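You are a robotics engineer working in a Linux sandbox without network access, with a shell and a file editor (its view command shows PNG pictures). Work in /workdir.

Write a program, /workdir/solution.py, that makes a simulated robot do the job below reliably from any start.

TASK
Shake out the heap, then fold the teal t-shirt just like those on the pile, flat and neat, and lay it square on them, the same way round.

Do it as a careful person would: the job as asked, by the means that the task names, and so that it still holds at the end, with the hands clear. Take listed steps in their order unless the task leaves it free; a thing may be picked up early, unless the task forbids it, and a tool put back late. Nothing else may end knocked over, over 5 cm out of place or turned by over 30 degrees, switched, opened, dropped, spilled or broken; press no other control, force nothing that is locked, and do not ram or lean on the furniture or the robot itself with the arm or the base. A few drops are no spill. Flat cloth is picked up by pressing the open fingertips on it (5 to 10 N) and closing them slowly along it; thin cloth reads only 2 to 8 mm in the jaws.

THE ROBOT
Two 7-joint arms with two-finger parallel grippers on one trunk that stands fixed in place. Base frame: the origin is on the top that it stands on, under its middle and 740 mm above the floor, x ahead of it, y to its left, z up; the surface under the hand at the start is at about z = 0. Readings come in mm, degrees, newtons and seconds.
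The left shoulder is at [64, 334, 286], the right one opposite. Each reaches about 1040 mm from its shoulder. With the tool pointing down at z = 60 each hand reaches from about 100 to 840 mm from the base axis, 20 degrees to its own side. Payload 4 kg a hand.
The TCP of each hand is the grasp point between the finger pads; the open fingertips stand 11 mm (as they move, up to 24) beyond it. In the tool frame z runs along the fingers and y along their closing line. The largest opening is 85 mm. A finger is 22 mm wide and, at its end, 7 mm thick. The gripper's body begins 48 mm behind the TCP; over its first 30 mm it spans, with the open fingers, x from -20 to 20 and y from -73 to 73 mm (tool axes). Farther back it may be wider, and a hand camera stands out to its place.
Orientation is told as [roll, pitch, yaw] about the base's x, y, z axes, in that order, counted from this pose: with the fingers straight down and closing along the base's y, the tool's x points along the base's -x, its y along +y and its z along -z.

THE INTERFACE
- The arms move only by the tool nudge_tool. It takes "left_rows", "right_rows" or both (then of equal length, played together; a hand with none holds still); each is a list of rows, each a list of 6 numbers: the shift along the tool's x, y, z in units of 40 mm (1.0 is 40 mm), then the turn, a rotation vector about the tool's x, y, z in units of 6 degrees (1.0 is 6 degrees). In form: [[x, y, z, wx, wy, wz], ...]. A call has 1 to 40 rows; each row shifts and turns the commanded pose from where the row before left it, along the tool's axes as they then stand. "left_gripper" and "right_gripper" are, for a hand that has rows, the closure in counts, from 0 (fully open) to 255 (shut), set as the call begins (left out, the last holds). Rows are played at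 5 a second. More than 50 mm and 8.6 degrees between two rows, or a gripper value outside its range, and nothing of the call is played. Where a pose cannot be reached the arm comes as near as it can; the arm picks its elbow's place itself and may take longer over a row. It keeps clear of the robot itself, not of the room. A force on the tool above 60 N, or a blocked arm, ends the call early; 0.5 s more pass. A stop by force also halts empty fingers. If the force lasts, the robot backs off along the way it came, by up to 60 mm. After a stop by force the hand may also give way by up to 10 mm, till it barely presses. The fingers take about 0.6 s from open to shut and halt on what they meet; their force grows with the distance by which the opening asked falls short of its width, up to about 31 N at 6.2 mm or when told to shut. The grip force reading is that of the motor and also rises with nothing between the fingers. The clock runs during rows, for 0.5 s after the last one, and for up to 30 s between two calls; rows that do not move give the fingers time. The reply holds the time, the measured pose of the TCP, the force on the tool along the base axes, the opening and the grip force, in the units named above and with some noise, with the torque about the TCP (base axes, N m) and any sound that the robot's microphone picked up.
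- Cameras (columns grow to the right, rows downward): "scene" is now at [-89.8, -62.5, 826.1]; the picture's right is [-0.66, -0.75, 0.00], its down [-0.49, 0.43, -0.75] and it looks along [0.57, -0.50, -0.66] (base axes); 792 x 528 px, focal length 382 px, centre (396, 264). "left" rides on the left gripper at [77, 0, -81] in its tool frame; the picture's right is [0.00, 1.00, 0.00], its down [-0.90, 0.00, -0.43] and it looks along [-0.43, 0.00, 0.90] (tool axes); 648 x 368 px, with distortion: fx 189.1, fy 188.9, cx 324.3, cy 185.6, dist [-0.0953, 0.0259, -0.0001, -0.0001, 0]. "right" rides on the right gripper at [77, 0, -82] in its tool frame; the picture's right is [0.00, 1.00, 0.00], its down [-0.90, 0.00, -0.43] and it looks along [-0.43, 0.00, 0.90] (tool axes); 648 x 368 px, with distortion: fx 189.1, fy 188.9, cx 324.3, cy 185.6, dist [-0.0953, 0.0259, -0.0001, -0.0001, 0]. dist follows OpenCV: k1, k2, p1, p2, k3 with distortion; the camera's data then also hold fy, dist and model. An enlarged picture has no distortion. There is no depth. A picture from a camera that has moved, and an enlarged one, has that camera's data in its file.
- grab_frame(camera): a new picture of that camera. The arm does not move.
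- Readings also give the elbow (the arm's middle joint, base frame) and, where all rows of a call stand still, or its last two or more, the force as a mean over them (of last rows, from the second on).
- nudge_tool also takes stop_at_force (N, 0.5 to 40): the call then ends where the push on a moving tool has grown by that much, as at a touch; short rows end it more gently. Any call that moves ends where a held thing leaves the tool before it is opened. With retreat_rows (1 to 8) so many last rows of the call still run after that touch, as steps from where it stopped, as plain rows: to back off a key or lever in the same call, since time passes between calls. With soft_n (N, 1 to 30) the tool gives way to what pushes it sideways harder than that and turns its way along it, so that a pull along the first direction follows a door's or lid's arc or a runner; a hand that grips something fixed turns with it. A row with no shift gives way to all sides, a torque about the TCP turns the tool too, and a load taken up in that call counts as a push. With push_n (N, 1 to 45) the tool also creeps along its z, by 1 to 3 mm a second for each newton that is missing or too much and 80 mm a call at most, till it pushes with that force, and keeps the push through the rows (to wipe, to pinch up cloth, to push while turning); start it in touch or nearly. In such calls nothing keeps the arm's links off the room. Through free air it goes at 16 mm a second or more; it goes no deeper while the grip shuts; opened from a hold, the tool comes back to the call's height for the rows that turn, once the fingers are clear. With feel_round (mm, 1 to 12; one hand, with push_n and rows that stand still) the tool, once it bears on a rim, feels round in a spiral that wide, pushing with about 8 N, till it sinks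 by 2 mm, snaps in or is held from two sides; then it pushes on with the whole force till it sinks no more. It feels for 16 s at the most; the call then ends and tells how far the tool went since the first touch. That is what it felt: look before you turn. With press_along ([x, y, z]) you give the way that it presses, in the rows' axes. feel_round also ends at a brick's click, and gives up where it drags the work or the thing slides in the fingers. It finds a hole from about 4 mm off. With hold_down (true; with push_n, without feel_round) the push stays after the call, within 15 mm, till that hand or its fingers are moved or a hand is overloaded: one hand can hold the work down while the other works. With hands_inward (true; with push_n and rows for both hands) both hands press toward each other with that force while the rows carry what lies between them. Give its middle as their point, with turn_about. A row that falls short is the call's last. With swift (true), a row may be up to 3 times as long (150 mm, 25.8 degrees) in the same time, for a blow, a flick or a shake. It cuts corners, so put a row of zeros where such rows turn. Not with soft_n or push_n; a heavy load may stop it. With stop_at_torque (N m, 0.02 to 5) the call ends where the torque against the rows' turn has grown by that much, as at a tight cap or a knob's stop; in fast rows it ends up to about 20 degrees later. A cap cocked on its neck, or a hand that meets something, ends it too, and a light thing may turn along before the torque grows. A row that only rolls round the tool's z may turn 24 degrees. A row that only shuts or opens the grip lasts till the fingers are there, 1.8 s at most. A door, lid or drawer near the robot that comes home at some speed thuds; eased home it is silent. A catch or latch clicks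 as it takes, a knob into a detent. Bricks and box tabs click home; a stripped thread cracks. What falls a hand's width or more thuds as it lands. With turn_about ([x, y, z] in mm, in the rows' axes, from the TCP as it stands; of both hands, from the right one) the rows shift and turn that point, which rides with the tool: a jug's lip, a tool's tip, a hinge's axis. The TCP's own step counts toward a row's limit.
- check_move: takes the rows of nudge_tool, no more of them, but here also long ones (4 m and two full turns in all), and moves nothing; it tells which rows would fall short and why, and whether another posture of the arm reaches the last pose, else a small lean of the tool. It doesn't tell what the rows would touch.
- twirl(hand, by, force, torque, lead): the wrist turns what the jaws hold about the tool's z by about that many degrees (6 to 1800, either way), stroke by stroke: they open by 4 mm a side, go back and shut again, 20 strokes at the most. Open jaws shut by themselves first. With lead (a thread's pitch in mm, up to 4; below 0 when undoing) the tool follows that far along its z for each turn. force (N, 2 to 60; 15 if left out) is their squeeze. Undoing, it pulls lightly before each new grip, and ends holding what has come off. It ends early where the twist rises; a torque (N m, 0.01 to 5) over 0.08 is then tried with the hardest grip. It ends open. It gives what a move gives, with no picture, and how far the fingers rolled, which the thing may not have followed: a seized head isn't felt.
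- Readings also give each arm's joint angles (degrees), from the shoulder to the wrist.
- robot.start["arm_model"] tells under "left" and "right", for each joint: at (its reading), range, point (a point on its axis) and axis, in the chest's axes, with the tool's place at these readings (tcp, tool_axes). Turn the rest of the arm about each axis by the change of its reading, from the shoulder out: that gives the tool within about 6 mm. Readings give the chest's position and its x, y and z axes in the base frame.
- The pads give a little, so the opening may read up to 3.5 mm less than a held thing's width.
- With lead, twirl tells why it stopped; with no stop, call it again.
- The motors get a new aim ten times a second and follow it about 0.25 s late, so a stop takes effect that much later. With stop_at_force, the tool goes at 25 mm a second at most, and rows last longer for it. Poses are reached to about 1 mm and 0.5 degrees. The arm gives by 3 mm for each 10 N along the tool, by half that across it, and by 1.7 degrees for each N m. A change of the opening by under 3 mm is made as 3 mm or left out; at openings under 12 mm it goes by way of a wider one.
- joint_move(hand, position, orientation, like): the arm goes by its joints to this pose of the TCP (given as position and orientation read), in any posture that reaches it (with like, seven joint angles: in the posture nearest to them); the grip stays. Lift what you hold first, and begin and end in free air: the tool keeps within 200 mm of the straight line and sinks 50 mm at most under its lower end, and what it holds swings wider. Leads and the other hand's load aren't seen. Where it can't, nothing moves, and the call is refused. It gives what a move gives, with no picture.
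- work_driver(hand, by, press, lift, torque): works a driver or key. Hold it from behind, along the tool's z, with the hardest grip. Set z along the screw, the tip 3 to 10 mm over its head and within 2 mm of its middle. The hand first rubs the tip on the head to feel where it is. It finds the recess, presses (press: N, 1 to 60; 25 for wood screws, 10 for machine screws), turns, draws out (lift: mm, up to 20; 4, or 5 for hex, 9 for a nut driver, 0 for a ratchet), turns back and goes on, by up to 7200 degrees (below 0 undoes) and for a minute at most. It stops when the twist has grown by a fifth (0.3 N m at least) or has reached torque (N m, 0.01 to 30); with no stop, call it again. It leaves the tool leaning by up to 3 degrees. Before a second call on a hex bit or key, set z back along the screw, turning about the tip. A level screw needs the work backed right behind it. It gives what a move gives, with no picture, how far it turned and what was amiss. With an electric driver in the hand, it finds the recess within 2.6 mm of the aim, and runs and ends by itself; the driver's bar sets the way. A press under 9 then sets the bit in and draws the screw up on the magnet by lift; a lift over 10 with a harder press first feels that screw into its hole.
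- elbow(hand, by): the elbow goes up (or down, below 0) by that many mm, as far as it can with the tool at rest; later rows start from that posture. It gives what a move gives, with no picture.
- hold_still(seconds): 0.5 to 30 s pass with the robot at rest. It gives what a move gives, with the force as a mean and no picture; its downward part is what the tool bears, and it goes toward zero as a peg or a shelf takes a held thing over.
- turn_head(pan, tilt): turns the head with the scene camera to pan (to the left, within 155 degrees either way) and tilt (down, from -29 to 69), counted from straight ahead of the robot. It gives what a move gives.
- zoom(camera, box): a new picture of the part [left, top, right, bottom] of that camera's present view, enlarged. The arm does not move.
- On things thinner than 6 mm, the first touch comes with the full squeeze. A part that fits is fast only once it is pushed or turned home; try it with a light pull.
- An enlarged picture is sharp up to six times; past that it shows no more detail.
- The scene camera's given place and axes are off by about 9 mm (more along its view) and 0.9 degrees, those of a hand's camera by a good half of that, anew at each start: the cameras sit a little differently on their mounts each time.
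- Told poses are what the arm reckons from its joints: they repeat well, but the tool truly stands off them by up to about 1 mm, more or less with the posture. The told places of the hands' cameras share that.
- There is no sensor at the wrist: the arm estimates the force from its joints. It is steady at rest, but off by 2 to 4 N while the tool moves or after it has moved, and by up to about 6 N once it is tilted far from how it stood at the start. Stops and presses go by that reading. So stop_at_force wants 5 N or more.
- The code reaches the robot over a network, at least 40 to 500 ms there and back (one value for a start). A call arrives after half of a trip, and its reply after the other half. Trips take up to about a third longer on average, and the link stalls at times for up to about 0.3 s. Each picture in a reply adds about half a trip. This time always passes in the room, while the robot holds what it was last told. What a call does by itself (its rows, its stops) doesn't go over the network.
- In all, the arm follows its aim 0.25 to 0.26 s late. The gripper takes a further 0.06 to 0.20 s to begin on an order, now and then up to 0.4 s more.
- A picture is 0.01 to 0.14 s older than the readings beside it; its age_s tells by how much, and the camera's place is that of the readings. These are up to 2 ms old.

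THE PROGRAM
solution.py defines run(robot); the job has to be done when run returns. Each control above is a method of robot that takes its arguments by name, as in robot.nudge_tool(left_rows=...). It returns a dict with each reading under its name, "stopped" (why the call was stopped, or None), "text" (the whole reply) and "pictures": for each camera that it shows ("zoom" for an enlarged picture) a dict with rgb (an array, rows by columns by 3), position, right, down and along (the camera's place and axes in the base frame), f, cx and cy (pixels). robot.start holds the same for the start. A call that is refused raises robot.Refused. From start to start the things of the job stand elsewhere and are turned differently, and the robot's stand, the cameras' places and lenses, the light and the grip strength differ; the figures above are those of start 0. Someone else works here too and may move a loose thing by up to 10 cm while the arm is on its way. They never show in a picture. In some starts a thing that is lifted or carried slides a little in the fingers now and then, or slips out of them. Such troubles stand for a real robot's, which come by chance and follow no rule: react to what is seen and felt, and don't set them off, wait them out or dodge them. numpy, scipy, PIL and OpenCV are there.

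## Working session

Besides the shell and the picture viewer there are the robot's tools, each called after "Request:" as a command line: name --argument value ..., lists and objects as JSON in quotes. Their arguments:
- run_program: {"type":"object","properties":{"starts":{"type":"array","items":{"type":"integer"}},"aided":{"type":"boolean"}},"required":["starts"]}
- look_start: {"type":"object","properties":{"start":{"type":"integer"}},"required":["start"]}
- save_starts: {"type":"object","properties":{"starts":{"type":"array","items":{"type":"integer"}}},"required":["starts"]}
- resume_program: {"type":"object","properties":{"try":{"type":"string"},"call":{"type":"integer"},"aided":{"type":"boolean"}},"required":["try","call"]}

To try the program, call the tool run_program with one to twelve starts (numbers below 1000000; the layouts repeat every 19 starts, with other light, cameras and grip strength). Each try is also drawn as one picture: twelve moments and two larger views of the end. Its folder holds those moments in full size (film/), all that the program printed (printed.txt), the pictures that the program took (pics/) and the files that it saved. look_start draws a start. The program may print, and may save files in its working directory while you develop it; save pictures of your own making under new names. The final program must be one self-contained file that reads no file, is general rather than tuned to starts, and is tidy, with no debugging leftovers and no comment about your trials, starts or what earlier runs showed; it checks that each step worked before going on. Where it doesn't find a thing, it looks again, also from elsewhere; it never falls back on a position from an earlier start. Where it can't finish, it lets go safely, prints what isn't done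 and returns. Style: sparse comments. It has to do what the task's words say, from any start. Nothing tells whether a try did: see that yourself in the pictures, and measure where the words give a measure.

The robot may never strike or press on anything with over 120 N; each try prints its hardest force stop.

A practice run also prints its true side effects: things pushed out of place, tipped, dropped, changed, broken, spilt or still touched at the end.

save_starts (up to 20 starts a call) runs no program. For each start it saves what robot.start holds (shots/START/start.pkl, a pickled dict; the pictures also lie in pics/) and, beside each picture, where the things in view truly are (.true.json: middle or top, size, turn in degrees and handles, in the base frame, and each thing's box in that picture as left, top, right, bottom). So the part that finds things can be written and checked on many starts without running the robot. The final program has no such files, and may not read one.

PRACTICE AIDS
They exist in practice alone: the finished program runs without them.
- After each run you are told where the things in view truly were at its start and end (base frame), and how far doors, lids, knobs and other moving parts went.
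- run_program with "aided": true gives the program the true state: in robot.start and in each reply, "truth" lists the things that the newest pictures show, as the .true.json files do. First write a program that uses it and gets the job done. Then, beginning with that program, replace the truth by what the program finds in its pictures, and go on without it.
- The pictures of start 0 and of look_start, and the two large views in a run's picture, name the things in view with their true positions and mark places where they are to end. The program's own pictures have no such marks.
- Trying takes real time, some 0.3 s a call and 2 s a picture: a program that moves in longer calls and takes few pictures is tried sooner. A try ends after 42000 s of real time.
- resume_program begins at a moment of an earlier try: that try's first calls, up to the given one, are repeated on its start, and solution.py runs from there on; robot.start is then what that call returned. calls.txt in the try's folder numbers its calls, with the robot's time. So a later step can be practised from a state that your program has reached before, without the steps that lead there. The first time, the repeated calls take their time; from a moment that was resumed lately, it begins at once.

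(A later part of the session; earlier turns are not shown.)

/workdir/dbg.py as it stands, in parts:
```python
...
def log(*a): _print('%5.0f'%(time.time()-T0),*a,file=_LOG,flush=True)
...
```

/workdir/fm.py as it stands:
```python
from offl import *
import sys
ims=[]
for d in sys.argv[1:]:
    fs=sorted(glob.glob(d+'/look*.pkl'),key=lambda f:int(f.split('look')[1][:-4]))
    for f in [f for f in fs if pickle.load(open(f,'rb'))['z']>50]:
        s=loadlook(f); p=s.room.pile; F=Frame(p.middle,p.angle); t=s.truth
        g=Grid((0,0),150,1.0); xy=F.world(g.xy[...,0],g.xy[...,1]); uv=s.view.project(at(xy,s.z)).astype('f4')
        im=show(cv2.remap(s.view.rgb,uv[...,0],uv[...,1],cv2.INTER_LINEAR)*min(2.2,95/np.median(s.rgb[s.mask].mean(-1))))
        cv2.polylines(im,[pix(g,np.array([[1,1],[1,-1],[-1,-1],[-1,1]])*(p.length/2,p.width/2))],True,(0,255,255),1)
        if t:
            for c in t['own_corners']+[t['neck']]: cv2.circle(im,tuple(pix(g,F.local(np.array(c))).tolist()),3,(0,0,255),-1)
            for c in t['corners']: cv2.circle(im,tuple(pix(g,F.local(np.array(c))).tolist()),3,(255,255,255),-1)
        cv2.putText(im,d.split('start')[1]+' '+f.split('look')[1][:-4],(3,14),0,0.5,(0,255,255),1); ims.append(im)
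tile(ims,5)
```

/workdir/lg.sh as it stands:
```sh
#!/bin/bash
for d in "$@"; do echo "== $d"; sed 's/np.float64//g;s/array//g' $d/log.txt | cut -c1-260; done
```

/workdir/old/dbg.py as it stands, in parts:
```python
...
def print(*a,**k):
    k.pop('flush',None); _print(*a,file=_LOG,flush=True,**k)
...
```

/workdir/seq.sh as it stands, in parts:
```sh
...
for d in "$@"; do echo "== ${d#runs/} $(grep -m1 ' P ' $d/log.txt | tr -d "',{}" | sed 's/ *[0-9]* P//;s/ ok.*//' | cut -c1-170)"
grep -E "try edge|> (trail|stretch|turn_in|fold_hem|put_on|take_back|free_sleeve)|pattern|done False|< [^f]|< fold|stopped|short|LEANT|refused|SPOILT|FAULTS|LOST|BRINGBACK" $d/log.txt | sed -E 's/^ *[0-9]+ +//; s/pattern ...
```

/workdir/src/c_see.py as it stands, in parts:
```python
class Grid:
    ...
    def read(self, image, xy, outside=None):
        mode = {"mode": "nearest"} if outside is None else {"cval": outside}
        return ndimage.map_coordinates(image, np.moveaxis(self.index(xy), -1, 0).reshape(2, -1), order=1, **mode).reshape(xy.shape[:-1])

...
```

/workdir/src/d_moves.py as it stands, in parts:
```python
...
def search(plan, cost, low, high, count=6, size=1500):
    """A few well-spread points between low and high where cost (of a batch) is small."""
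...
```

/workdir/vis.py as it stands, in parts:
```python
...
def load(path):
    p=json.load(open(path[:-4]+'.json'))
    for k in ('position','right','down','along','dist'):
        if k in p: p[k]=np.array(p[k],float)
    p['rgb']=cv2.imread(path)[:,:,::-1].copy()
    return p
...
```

```bash
cd /workdir && for d in runs/041_*; do echo "== $d"; grep -E " (side -?1 line|strip|packet|final|SPOILT|FAULTS) " $d/log.txt | sed -E 's/^ *[0-9]+ +//; s/np.float64//g' | python3 -c "
import sys,re
for l in sys.stdin: print('  ',re.sub(r'(\d+\.\d)\d+',r'\1',l.strip())[:150])"; done
```

```text
== runs/041_start228
   side 1 line [73.  90.9] got [76.8 93.5] moves 1
   side -1 line [72.6 87.6] got [65.7 75.4] moves 1
   strip 421.3 155.5 7.6 26.2 sides [(62.9), (72.7)] end 353.7
   packet 214.4 169.4 5.4 7.5
   final L 234 W 188 u -127 108 v -89 99 bulges [9.2 6.7 6.6] ink 0.8 [-33.6   4.6] pile [-47.6   0.4]
   FAULTS []
== runs/041_start229
   side 1 line [73.  91.7] got [88.2 86.2] moves 1
   side -1 line [66.9 92.4] got [76.6 84.3] moves 1
   strip 424.0 167.9 3.3 8.0 sides [(74.3), (82.0)] end 356.8
   packet 226.1 169.1 3.0 5.3
   packet 171.3 170.4 6.9 21.0
   SPOILT the shirt did not fold up neatly
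   side 1 line [73.  91.7] got [79.1 82.3] moves 1
   side -1 line [71.4 94.3] got [71.4 91.5] moves 1
   strip 425.4 163.3 5.3 14.7 sides [(65.8), (72.9)] end 359.7
   packet 222.1 169.9 2.7 5.6
   final L 241 W 180 u -119 121 v -88 91 bulges [3.8 1.4 2.3] ink 0.9 [-30.3  -4.4] pile [-46.8   0.8]
   FAULTS ['it is larger than those on the pile']
   SPOILT a side is out of reach
   SPOILT a side is out of reach
== runs/041_start230
   side 1 line [73.  90.5] got [78.  86.2] moves 1
   side -1 line [72.  90.7] got [80.4 88.1] moves 1
   strip 430.2 167.8 3.9 4.4 sides [(74.6), (76.1)] end 373.0
   packet 216.4 171.1 3.0 4.7
   final L 239 W 171 u -124 116 v -87 84 bulges [1.9 2.1 3.6] ink 0.9 [-29.7  -3.7] pile [-47.5   0.3]
   FAULTS ['it is larger than those on the pile']
   side 1 line [73.  90.5] got [76.1 86.7] moves 1
   side -1 line [73.  90.5] got [76.5 90. ] moves 1
   strip 428.8 165.2 4.9 6.9 sides [(69.8), (75.6)] end 370.2
   packet 212.5 171.8 3.0 2.5
   final L 222 W 184 u -117 105 v -85 98 bulges [7.5 2.  2.9] ink 0.8 [-32.7  -2. ] pile [-47.2   0.4]
   FAULTS []
== runs/041_start232
   side 1 line [73.  91.4] got [ 97.9 100.2] moves 1
   SPOILT a side did not fold straight
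   side 1 line [73.  91.4] got [80.9 91.8] moves 1
   side -1 line [70.6 89.3] got [52.9 50.3] moves 1
   SPOILT a side did not fold straight
   side 1 line [73.  91.4] got [74.4 84.4] moves 1
   side -1 line [73.8 93. ] got [79.3 91.3] moves 1
   strip 433.3 166.3 5.3 11.4 sides [(70.1), (73.5)] end 377.6
   packet 425.4 163.2 5.3 11.2
   SPOILT the shirt did not fold up neatly
   side 1 line [73.  91.4] got [84.7 91.8] moves 1
   side -1 line [68.7 89.3] got [56.7 59. ] moves 1
   SPOILT a side did not fold straight
== runs/041_start233
   side 1 line [73.  90.7] got [83.3 90.1] moves 2
   side -1 line [69.3 89.1] got [79.1 87.5] moves 1
   strip 432.5 170.3 3.9 6.5 sides [(72.3), (79.1)] end 375.0
   packet 213.1 174.1 3.2 4.9
   final L 231 W 198 u -117 114 v -106 92 bulges [ 1.7 10.1  4.2] ink 0.9 [-31.1   7. ] pile [-47.2   1.1]
   FAULTS ['it is larger than those on the pile', 'something sticks out']
   side 1 line [73.  90.7] got [74. 90.] moves 1
   side -1 line [74.  89.1] got [78.6 86.1] moves 1
   strip 421.2 166.8 5.3 9.4 sides [(73.8), (73.0)] end 352.5
   packet 219.4 171.3 4.2 3.7
   final L 233 W 179 u -128 105 v -86 94 bulges [3.1 2.  3.6] ink 0.8 [-35.1   3.1] pile [-48.3   0.5]
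   FAULTS ['it is not square on the pile']
   SPOILT the shirt could not be spread out flat
   side 1 line [73.  90.7] got [73.4 73.3] moves 1
   SPOILT a side did not fold straight
== runs/041_start234
   side 1 line [73. 91.] got [56.6 44.7] moves 1
   SPOILT a side did not fold straight
   side 1 line [73. 91.] got [78.  87.8] moves 1
   side -1 line [72.  90.7] got [76.1 94.5] moves 1
   strip 428.2 170.4 6.0 10.9 sides [(69.5), (77.6)] end 369.2
   packet 209.4 182.8 3.2 3.3
   final L 226 W 181 u -109 118 v -90 91 bulges [3.6 2.1 2.1] ink 0.9 [-33.7  -2.3] pile [-45.9  -0.3]
   FAULTS []
== runs/041_start236
   side 1 line [73. 91.] got [70.7 89.9] moves 1
   side -1 line [75.6 89.5] got [75.9 89.9] moves 1
   strip 425.3 165.5 5.8 9.5 sides [(66.6), (72.8)] end 365.1
   packet 220.2 173.3 3.0 2.9
   final L 237 W 184 u -125 112 v -84 101 bulges [4.  1.7 4.7] ink 0.9 [-30.2  10. ] pile [-46.7  -1.1]
   FAULTS []
== runs/041_start237
   side 1 line [73.  91.6] got [72.7 84.7] moves 1
   side -1 line [74.6 93.1] got [70.4 70.5] moves 1
   SPOILT a side did not fold straight
   side 1 line [73.  91.6] got [66.3 84.6] moves 1
   side -1 line [77.9 93.2] got [63.2 79.7] moves 1
   strip 413.7 153.4 8.5 21.1 sides [(68.1), (61.0)] end 336.0
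   packet 222.8 170.8 5.1 9.2
   final L 239 W 203 u -120 119 v -103 99 bulges [11.4 13.4  2.9] ink 0.9 [-31.7  -2.6] pile [-49.    0.5]
   FAULTS ['it is larger than those on the pile', 'something sticks out']
   side 1 line [73.  91.6] got [65.7 95.4] moves 1
   side -1 line [78.1 87.7] got [70.8 85.8] moves 1
   strip 425.3 162.3 7.8 15.7 sides [(55.7), (65.1)] end 359.2
   packet 229.0 174.3 3.3 2.7
   final L 249 W 189 u -125 123 v -102 87 bulges [ 1.6 10.8  3.3] ink 1.0 [-24.8   3.7] pile [-48.2  -0.8]
   FAULTS ['it is larger than those on the pile', 'something sticks out']
   side 1 line [73.  91.6] got [93.1 98.1] moves 2
   side -1 line [64.5 86.4] got [63.3 75.1] moves 1
   strip 427.9 165.7 4.0 11.6 sides [(69.3), (79.0)] end 364.4
   packet 220.8 172.2 3.1 2.5
   final L 238 W 178 u -124 114 v -89 89 bulges [1.6 3.6 5.6] ink 0.9 [-25.    2.5] pile [-47.8  -0.4]
   FAULTS []
== runs/041_start239
   side 1 line [73.  91.1] got [74.4 84.5] moves 1
   side -1 line [73.8 92.4] got [87.6 89.4] moves 1
   strip 430.6 168.1 3.5 5.9 sides [(75.8), (77.5)] end 372.4
   packet 219.0 172.1 3.0 2.4
   final L 233 W 176 u -121 112 v -88 88 bulges [3.4 2.1 3.1] ink 0.8 [-32.5  -5.7] pile [-45.8  -0.1]
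   FAULTS []
== runs/041_start241
   side 1 line [73.  90.8] got [82.6 80. ] moves 1
   side -1 line [69.7 94.2] got [75.2 97.4] moves 1
   strip 418.4 170.5 5.8 17.6 sides [(68.6), (67.4)] end 349.8
   packet 213.8 178.5 3.4 2.7
   final L 233 W 189 u -118 115 v -94 95 bulges [2.9 2.3 4.6] ink 0.8 [-30.   -1.3] pile [-48.6   0.8]
   FAULTS []
== runs/041_start242
   side 1 line [73.  90.8] got [99.7 98.8] moves 1
   SPOILT a side did not fold straight
   side 1 line [73.  90.8] got [89.5 93.5] moves 1
   side -1 line [66.3 87.4] got [65.9 81.4] moves 1
   strip 429.2 166.8 4.3 6.7 sides [(73.5), (75.9)] end 369.6
   packet 247.8 159.0 19.1 43.5
   SPOILT the shirt did not fold up neatly
   side 1 line [73.  90.8] got [79.8 87.3] moves 1
   side -1 line [71.1 90.5] got [71.2 86.3] moves 1
   strip 424.7 165.1 5.3 9.7 sides [(69.9), (73.8)] end 360.5
   packet 222.3 171.3 2.9 3.0
   final L 240 W 182 u -120 120 v -91 91 bulges [1.9 5.1 3.2] ink 0.9 [-26.    5.3] pile [-48.    0.3]
   FAULTS ['it is larger than those on the pile']
   side 1 line [73.  90.8] got [80.5 91. ] moves 1
   side -1 line [70.8 88.6] got [88.5 85.5] moves 1
   strip 430.1 170.9 3.0 6.3 sides [(75.5), (85.3)] end 371.4
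   packet 216.0 171.3 2.6 3.1
   final L 228 W 191 u -114 113 v -100 91 bulges [ 1.9 12.6  3.2] ink 0.8 [-24.    5.1] pile [-46.6   0.1]
   FAULTS ['something sticks out']
== runs/041_start244
   side 1 line [73.  90.8] got [90.2 97.4] moves 1
   side -1 line [65.9 85.6] got [64.8 78.2] moves 1
   strip 430.1 166.2 5.1 10.4 sides [(68.8), (76.5)] end 370.6
   packet 213.0 176.4 3.4 3.7
   final L 237 W 185 u -123 114 v -98 87 bulges [ 1.5 14.5  7.3] ink 0.7 [-38.9   3.9] pile [-51.5   0.1]
   FAULTS ['something sticks out']
   side 1 line [73.  90.8] got [95.8 94.3] moves 1
   side -1 line [63.1 87.1] got [69.7 85.6] moves 1
   strip 422.0 173.6 3.6 4.6 sides [(78.9), (80.7)] end 354.4
   packet 215.0 176.0 3.0 2.5
   final L 238 W 189 u -122 116 v -96 93 bulges [ 1.8 11.6  5.5] ink 0.6 [-29.2   0.7] pile [-50.7  -1.7]
   FAULTS ['something sticks out', 'its front is not smooth']
   side 1 line [73.  90.8] got [87.2 92.1] moves 1
   side -1 line [67.4 88.2] got [72.2 76.7] moves 1
   strip 432.3 164.0 3.4 3.6 sides [(69.0), (79.1)] end 374.9
   packet 220.8 165.2 2.7 1.7
   final L 238 W 182 u -119 120 v -96 86 bulges [2.2 8.9 4.1] ink 0.8 [-24.    6.9] pile [-52.2  -0.3]
   FAULTS []
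```

```bash
cd /workdir && OMP_NUM_THREADS=1 python3 fm.py runs/041_* && python3 - <<'E'
import pickle,glob
L=pickle.load(open('/workdir/runs/041_start228/look14.pkl','rb'))
for t in L['truth']: print(t)
E
ls runs/041_start228 | head -50 | tr '\n' ' '; for d in runs/041_*; do echo $d $(tail -1 $d/log.txt | awk '{print $1}') $(stat -c %y $d/film.png | cut -c12-19); done
```

```text
{'name': 'teal t-shirt', 'centre': [431.0, 32.0, 61.0], 'corners': [[532.0, 80.0, 68.0], [386.0, 153.0, 60.0], [312.0, -33.0, 54.0], [464.0, -90.0, 61.0]], 'top_z': 91.0, 'own_corners': [[481.0, -62.0, 45.0], [387.0, -18.0, 56.0], [435.0, -8.0, 75.0], [448.0, -9.0, 63.0]], 'lies_open': 0.25, 'neck': [397.0, -64.0, 43.0]}
{'name': 'folded teal t-shirt', 'centre': [420.0, 11.0, 31.0], 'size': [189.0, 229.0, 21.0], 'yaw': 159.0, 'tilt': 0, 'foot_top_z': [21.0, 42.0]}
{'name': 'folded teal t-shirt', 'centre': [419.0, 2.0, 10.0], 'size': [189.0, 229.0, 21.0], 'yaw': 157.0, 'tilt': 0, 'foot_top_z': [-2.0, 22.0]}
calls.txt film film.png log.txt look01.pkl look02.pkl look03.pkl look04.pkl look05.pkl look06.pkl look07.pkl look08.pkl look09.pkl look10.pkl look11.pkl look12.pkl look13.pkl look14.pkl pics plan030.pkl plan042.pkl plan061.pkl plan072.pkl plan088.pkl plan102.pkl plan122.pkl plan136.pkl plan151.pkl printed.txt solution.py state.pkl runs/041_start228 3866 00:00:00
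runs/041_start229 17325 00:00:00
runs/041_start230 8653 00:00:00
runs/041_start232 9514 00:00:00
runs/041_start233 16098 00:00:00
runs/041_start234 3919 00:00:00
runs/041_start236 3792 00:00:00
runs/041_start237 15667 00:00:00
runs/041_start239 4314 00:00:00
runs/041_start241 4209 00:00:00
runs/041_start242 14012 00:00:00
runs/041_start244 11356 00:00:00
```

View /workdir/v/a.png

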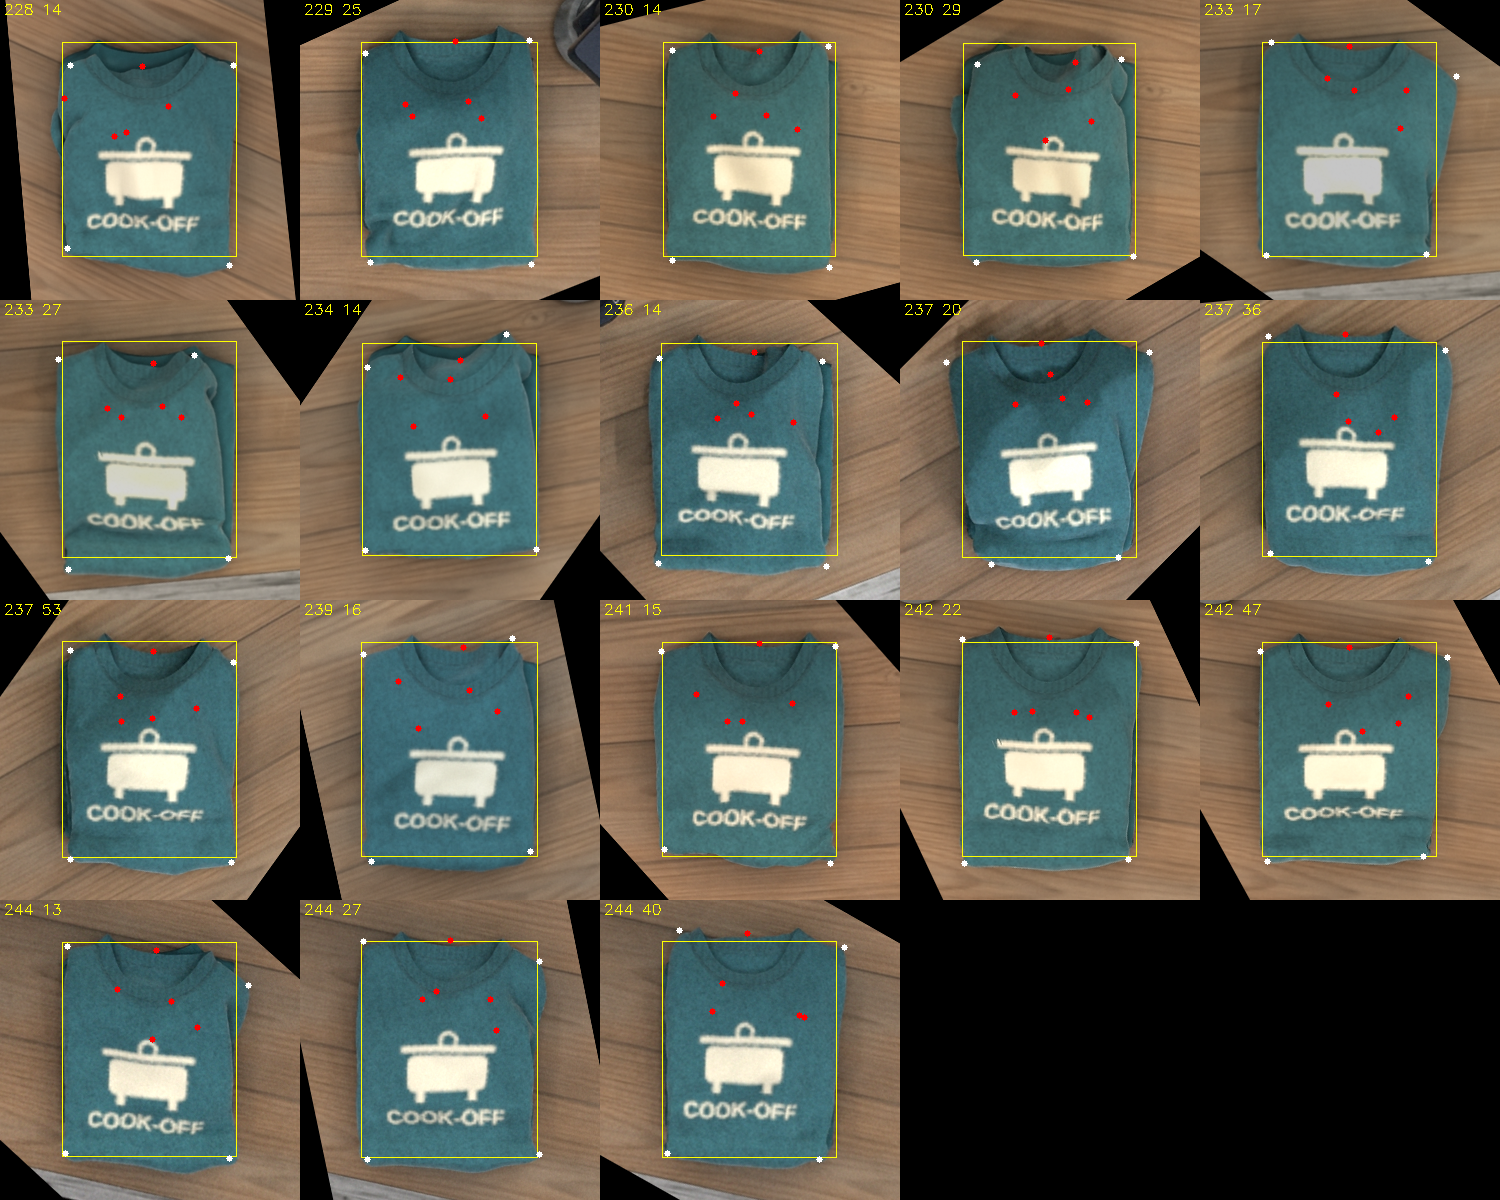

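```bash
cd /workdir && python3 - <<'E'
import glob,re
for d in sorted(glob.glob('runs/04[01]_*')):
    L=open(d+'/log.txt').read().split('\n'); cur=[]
    for l in L:
        if '> turn_in' in l: cur=[]; on=True
        m=re.search(r'perform at call (\d+).*cost ([\d.]+)(.*)',l)
        if m: cur=[m[1],m[2]]+[re.sub(r'\s+',' ',x).replace('.','') for x in re.findall(r'a\[(.*?)\]',m[3])]
        if re.search(r' jaws 0 ',l): op=re.findall(r'> \[(.*?)\]',l)[0]
        m=re.match(r' *\d+ look (\d+)',l)
        if m: n=m[1]
        m=re.search(r'side (-?1) line \[(.*?)\] got \[(.*?)\] moves (\d)',l)
        if m:
            line=[float(x) for x in m[2].split()]; got=[float(x) for x in m[3].split()]
            e=[round(g-x) for g,x in zip(got,line)]
            print(d[5:8],d[-3:],'n',n,'s%2s'%m[1],'err %4d %4d'%tuple(e),'mv',m[4],'|',' | '.join(cur),'op',op,'***' if abs(e[1])>11 or abs(e[0]-3)>18 else '')
E
```

```text
040 209 n 9 s 1 err  -17   -9 mv 1 | 87 | 1.7 |  1 11 1 |  12 -11 9 op 6.4, 5.9 ***
040 209 n 11 s-1 err   19    1 mv 2 | 115 | 0.0 |  1 -3 1 op 3.6 
040 209 n 24 s 1 err   -4    0 mv 2 | 270 | 0.0 | 180 0 1 op 3.6 
040 209 n 26 s-1 err    6    2 mv 2 | 291 | 0.0 | -2 -1 0 op 3.6 
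040 209 n 34 s 1 err   -3   -4 mv 2 | 393 | 0.0 | 180 -3 0 op 3.1 
040 209 n 36 s-1 err   -2    3 mv 2 | 415 | 0.0 |  0 2 -0 op 5.6 
040 209 n 44 s 1 err   -5   -2 mv 2 | 522 | 0.0 | 178 -0 0 op 3.1 
040 209 n 46 s-1 err    4    4 mv 2 | 542 | 0.0 | 0 1 1 op 3.1 
040 210 n 8 s 1 err    6   -3 mv 1 | 77 | 0.5 | 181 -26 1 | 180 3 4 op 3.1, 2.3 
040 210 n 10 s-1 err   -2   11 mv 2 | 103 | 0.0 | 1 1 1 op 3.1 
040 210 n 22 s 1 err  -18   -6 mv 2 | 239 | 0.0 | 179 3 -1 op 3.1 ***
040 210 n 25 s 1 err   -1   -7 mv 1 | 286 | 0.2 | 182 -26 2 | -0 1 3 op 2.3, 4.4 
040 210 n 27 s-1 err    0   -1 mv 2 | 315 | 0.0 | -0 -3 1 op 3.6 
040 211 n 8 s 1 err   -2    0 mv 1 | 76 | 0.2 | 182 -19 4 | 180 3 -8 op 3.1, 2.7 
040 211 n 9 s-1 err   10    2 mv 1 | 92 | 0.2 |  1 -21 -3 | -2 0 -1 op 3.1, 3.1 
040 213 n 9 s 1 err    8    0 mv 1 | 102 | 0.5 |  4 7 -8 |  1 0 -3 op 3.2, 2.4 
040 213 n 11 s-1 err    5    4 mv 2 | 128 | 0.0 | 179 -1 1 op 2.8 
040 214 n 10 s 1 err    1  -18 mv 1 | 151 | 0.3 | 179 -6 -2 | 168 -30 -9 op 4.8, 2.9 ***
040 214 n 13 s 1 err   15   -2 mv 1 | 198 | 1.0 | -12 27 8 | 168 13 2 op 3.2, 4.0 
040 214 n 14 s-1 err    7   -9 mv 1 | 214 | 0.1 | 180 2 -0 | 179 -5 2 op 4.4, 4.4 
040 214 n 25 s 1 err   -6   -7 mv 1 | 349 | 1.7 | 171 -30 -9 | 182 9 0 op 3.2, 4.8 
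040 214 n 26 s-1 err    6    2 mv 1 | 373 | 0.1 |  1 -4 3 | 1 1 0 op 3.6, 4.0 
040 214 n 37 s 1 err    2    1 mv 1 | 542 | 0.4 | 181 -8 1 | 168 -35 -9 op 3.2, 2.1 
040 214 n 38 s-1 err    7   -4 mv 1 | 556 | 0.0 | 181 10 -0 | 180 0 -1 op 4.4, 4.0 
040 215 n 7 s 1 err    0   -8 mv 1 | 55 | 0.6 | 181 -19 3 | 180 -2 -2 op 2.9, 4.0 
040 215 n 9 s-1 err    2   -2 mv 2 | 82 | 0.0 | -0 1 -0 op 2.9 
040 217 n 9 s 1 err    7   10 mv 1 | 109 | 0.1 | 0 3 3 |  -2 -19 -1 op 4.9, 3.1 
040 217 n 10 s-1 err   11    3 mv 1 | 125 | 0.1 |  1 -1 1 | 180 -1 1 op 3.1, 2.8 
040 217 n 21 s 1 err   12   -2 mv 1 | 283 | 0.0 | 179 0 -1 | 180 2 0 op 3.5, 6.6 
040 217 n 22 s-1 err    7  -10 mv 1 | 297 | 0.0 | 1 2 2 | 179 1 1 op 5.6, 5.9 
040 218 n 15 s 1 err    5   -9 mv 1 | 184 | 0.9 | 181 -32 9 |  6 3 -9 op 2.8, 4.0 
040 218 n 17 s-1 err    3    6 mv 2 | 213 | 0.0 |  1 -2 -1 op 3.6 
040 218 n 24 s 1 err   -8    3 mv 2 | 328 | 0.0 | 180 -1 -1 op 4.4 
040 218 n 26 s-1 err    2   -2 mv 2 | 350 | 0.0 |  1 -2 -0 op 4.8 
040 218 n 34 s 1 err   -3   -6 mv 1 | 477 | 0.9 | 173 -31 7 | 183 -1 6 op 3.6, 4.0 
040 218 n 36 s-1 err    8    1 mv 2 | 506 | 0.0 | -0 -3 1 op 3.6 
040 218 n 54 s 1 err    3  -14 mv 1 | 789 | 0.9 | 178 -29 5 | 179 -1 8 op 2.4, 4.8 ***
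040 220 n 10 s 1 err    4    3 mv 1 | 106 | 0.2 |  0 -20 7 | 182 -3 3 op 3.6, 4.4 
040 220 n 12 s-1 err   -1   -1 mv 2 | 130 | 0.0 | -0 2 1 op 2.9 
040 221 n 12 s 1 err    5   -2 mv 1 | 155 | 0.5 | 172 -35 -5 | 178 -2 1 op 2.4, 6.0 
040 221 n 13 s-1 err    5   -5 mv 1 | 171 | 0.1 |  1 -4 -2 | 180 2 -1 op 3.6, 2.8 
040 221 n 24 s 1 err   -1   -4 mv 1 | 356 | 0.2 | 182 -23 -6 | 179 4 -1 op 3.2, 2.8 
040 221 n 25 s-1 err    8   -4 mv 1 | 371 | 0.1 | -2 -2 -1 | -3 -3 -0 op 5.6, 4.0 
040 221 n 37 s 1 err   -6    1 mv 1 | 528 | 0.4 | 177 -20 -7 | 177 10 -2 op 3.2, 3.2 
040 221 n 38 s-1 err    3   -3 mv 1 | 544 | 0.1 | -2 -3 -0 | 182 6 -1 op 4.0, 4.8 
040 223 n 12 s 1 err   12    2 mv 1 | 184 | 2.2 | 171 -24 -9 | 177 9 -3 op 1.9, 2.6 
040 223 n 13 s-1 err   -3   -8 mv 1 | 201 | 0.2 |  0 -7 -0 | 179 -2 0 op 3.5, 2.9 
040 227 n 14 s 1 err    9   -3 mv 1 | 193 | 0.0 | -0 0 2 | -1 -0 1 op 3.1, 3.1 
040 227 n 15 s-1 err    9   -9 mv 1 | 209 | 0.0 | 181 -4 -3 |  1 -10 1 op 3.1, 6.3 
041 228 n 10 s 1 err    4    3 mv 1 | 102 | 0.4 | -4 4 3 | 188 -2 5 op 2.2, 4.4 
041 228 n 11 s-1 err   -7  -12 mv 1 | 122 | 2.0 | -60 42 7 |  1 33 4 op 3.0, 3.7 ***
041 229 n 10 s 1 err   15   -6 mv 1 | 115 | 0.7 | -45 45 9 | 179 -4 1 op 2.7, 3.6 
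041 229 n 11 s-1 err   10   -8 mv 1 | 129 | 0.6 | 180 -17 0 | 180 -26 -1 op 3.3, 3.3 
041 229 n 21 s 1 err    6   -9 mv 1 | 264 | 0.4 | 187 -17 -0 | 179 6 -5 op 2.7, 3.3 
041 229 n 22 s-1 err    0   -3 mv 1 | 278 | 1.0 |  30 -34 9 | -3 -1 -3 op 2.7, 3.9 
041 230 n 10 s 1 err    5   -4 mv 1 | 112 | 0.0 | 181 -1 1 | 182 -2 -1 op 6.1, 5.5 
041 230 n 11 s-1 err    8   -3 mv 1 | 128 | 0.0 | -1 -2 -0 | -1 -2 0 op 6.5, 3.6 
041 230 n 25 s 1 err    3   -4 mv 1 | 328 | 0.0 | 180 -2 -0 | 179 1 0 op 4.8, 6.1 
041 230 n 26 s-1 err    4    0 mv 1 | 340 | 0.0 |  1 -1 0 | 180 -0 1 op 4.8, 3.2 
041 232 n 8 s 1 err   25    9 mv 1 | 78 | 1.1 | 150 -39 -9 | 174 12 0 op 1.6, 2.4 ***
041 232 n 10 s 1 err    8    0 mv 1 | 107 | 0.5 |  3 6 -6 | -3 -3 -2 op 2.4, 4.0 
041 232 n 11 s-1 err  -18  -39 mv 1 | 123 | 1.9 | 138 41 2 |  60 -41 9 op 3.2, 2.8 ***
041 232 n 18 s 1 err    1   -7 mv 1 | 236 | 1.1 | 150 -44 -9 | 178 -1 0 op 2.4, 4.0 
041 232 n 19 s-1 err    6   -2 mv 1 | 252 | 0.5 |  -7 -19 -2 | 181 4 -5 op 4.0, 2.0 
041 232 n 31 s 1 err   12    0 mv 1 | 460 | 0.5 | -0 9 -6 |  4 -4 -1 op 3.6, 3.6 
041 232 n 32 s-1 err  -12  -30 mv 1 | 478 | 1.5 | 140 39 0 | 240 40 -9 op 2.0, 2.4 ***
041 233 n 13 s 1 err   10   -1 mv 2 | 193 | 1.5 |  3 -6 9 |  11 -35 9 op 5.2, 2.1 
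041 233 n 14 s-1 err   10   -2 mv 1 | 209 | 0.2 | 179 12 -1 |  1 -1 -0 op 3.6, 2.9 
041 233 n 23 s 1 err    1   -1 mv 1 | 323 | 1.2 | -12 27 9 | 180 5 -0 op 2.9, 3.9 
041 233 n 24 s-1 err    5   -3 mv 1 | 339 | 0.1 |  1 -6 1 | 180 -0 -2 op 3.1, 3.1 
041 233 n 57 s 1 err    0  -17 mv 1 | 827 | 1.1 | 178 4 -2 |  12 -35 9 op 4.7, 6.0 ***
041 234 n 8 s 1 err  -16  -46 mv 1 | 67 | 1.0 |  3 21 1 | -60 45 9 op 4.2, 2.7 ***
041 234 n 10 s 1 err    5   -3 mv 1 | 101 | 0.5 | 182 -16 5 |  1 1 -2 op 3.4, 2.3 
041 234 n 11 s-1 err    4    4 mv 1 | 119 | 0.6 |  28 -37 9 | -1 -5 2 op 3.0, 5.3 
041 236 n 10 s 1 err   -2   -1 mv 1 | 131 | 0.2 | -1 4 3 |  -1 -28 1 op 4.1, 2.7 
041 236 n 11 s-1 err    0    0 mv 1 | 149 | 0.1 | 180 -0 0 |  1 3 -1 op 4.1, 3.2 
041 237 n 9 s 1 err    0   -7 mv 1 | 97 | 1.2 | 150 -45 -9 | 179 6 -2 op 2.7, 3.6 
041 237 n 10 s-1 err   -4  -23 mv 1 | 117 | 0.9 |  5 -25 6 | 9 9 8 op 1.5 ***
041 237 n 16 s 1 err   -7   -7 mv 1 | 219 | 0.5 |  5 0 -6 |  -0 -10 -4 op 3.6, 3.6 
041 237 n 17 s-1 err  -15  -14 mv 1 | 235 | 1.2 | 228 45 -9 | 170 2 -0 op 4.1, 3.6 ***
041 237 n 32 s 1 err   -7    4 mv 1 | 453 | 0.5 | 185 -5 5 |  2 -5 -6 op 2.7, 4.1 
041 237 n 33 s-1 err   -7   -2 mv 1 | 467 | 0.7 | 222 55 -7 | 173 4 0 op 2.7, 3.6 
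041 237 n 49 s 1 err   20    6 mv 2 | 685 | 1.5 | 150 -42 -9 | 169 7 -1 op 1.5, 4.8 
041 237 n 50 s-1 err   -1  -11 mv 1 | 705 | 0.9 |  2 -29 -9 |  0 -3 1 op 2.7, 5.6 
041 239 n 12 s 1 err    1   -7 mv 1 | 140 | 0.4 | 185 -7 4 | -2 -2 1 op 3.2, 2.7 
041 239 n 13 s-1 err   14   -3 mv 1 | 160 | 0.9 |  29 -41 8 | -2 -4 2 op 2.4, 3.2 
041 241 n 11 s 1 err   10  -11 mv 1 | 119 | 0.6 | 184 -14 -1 | 185 7 6 op 3.1, 2.3 
041 241 n 12 s-1 err    6    3 mv 1 | 135 | 1.1 |  60 -45 5 | 178 -6 -2 op 4.4, 4.0 
041 242 n 10 s 1 err   27    8 mv 1 | 138 | 2.1 | 176 -35 -9 |  -5 -28 5 op 2.3, 2.3 ***
041 242 n 12 s 1 err   16    3 mv 1 | 173 | 2.5 | -11 35 9 | 177 25 -1 op 2.1, 3.2 
041 242 n 13 s-1 err    0   -6 mv 1 | 191 | 0.1 | -1 -1 -0 |  1 0 -1 op 5.5, 5.3 
041 242 n 18 s 1 err    7   -4 mv 1 | 262 | 1.9 | 168 -35 -9 | 177 8 -5 op 2.3, 5.3 
041 242 n 19 s-1 err    0   -4 mv 1 | 280 | 0.2 | -1 -0 0 | 180 5 1 op 3.7, 2.8 
041 242 n 43 s 1 err    8    0 mv 1 | 659 | 2.2 | 168 -35 -9 | 185 7 4 op 3.7, 7.6 
041 242 n 44 s-1 err   18   -3 mv 1 | 675 | 0.1 | -2 -1 -1 | 180 -5 -1 op 2.8, 4.4 
041 244 n 9 s 1 err   17    7 mv 1 | 108 | 2.4 | -12 35 9 | 184 0 -2 op 2.4, 3.2 
041 244 n 10 s-1 err   -1   -7 mv 1 | 124 | 0.2 | -2 -3 1 | -0 -2 -1 op 3.5, 3.2 
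041 244 n 23 s 1 err   23    4 mv 1 | 299 | 2.0 | -12 35 9 |  -8 -22 -4 op 1.9, 6.5 ***
041 244 n 24 s-1 err    7   -2 mv 1 | 315 | 0.1 |  1 -1 -1 | -1 4 -1 op 3.2, 2.7 
041 244 n 36 s 1 err   14    1 mv 1 | 469 | 3.1 | 168 -35 -9 |  -2 -17 1 op 2.4, 3.2 
041 244 n 37 s-1 err    5  -12 mv 1 | 491 | 0.1 | 179 3 0 |  0 -3 -0 op 4.9, 6.8 ***
```

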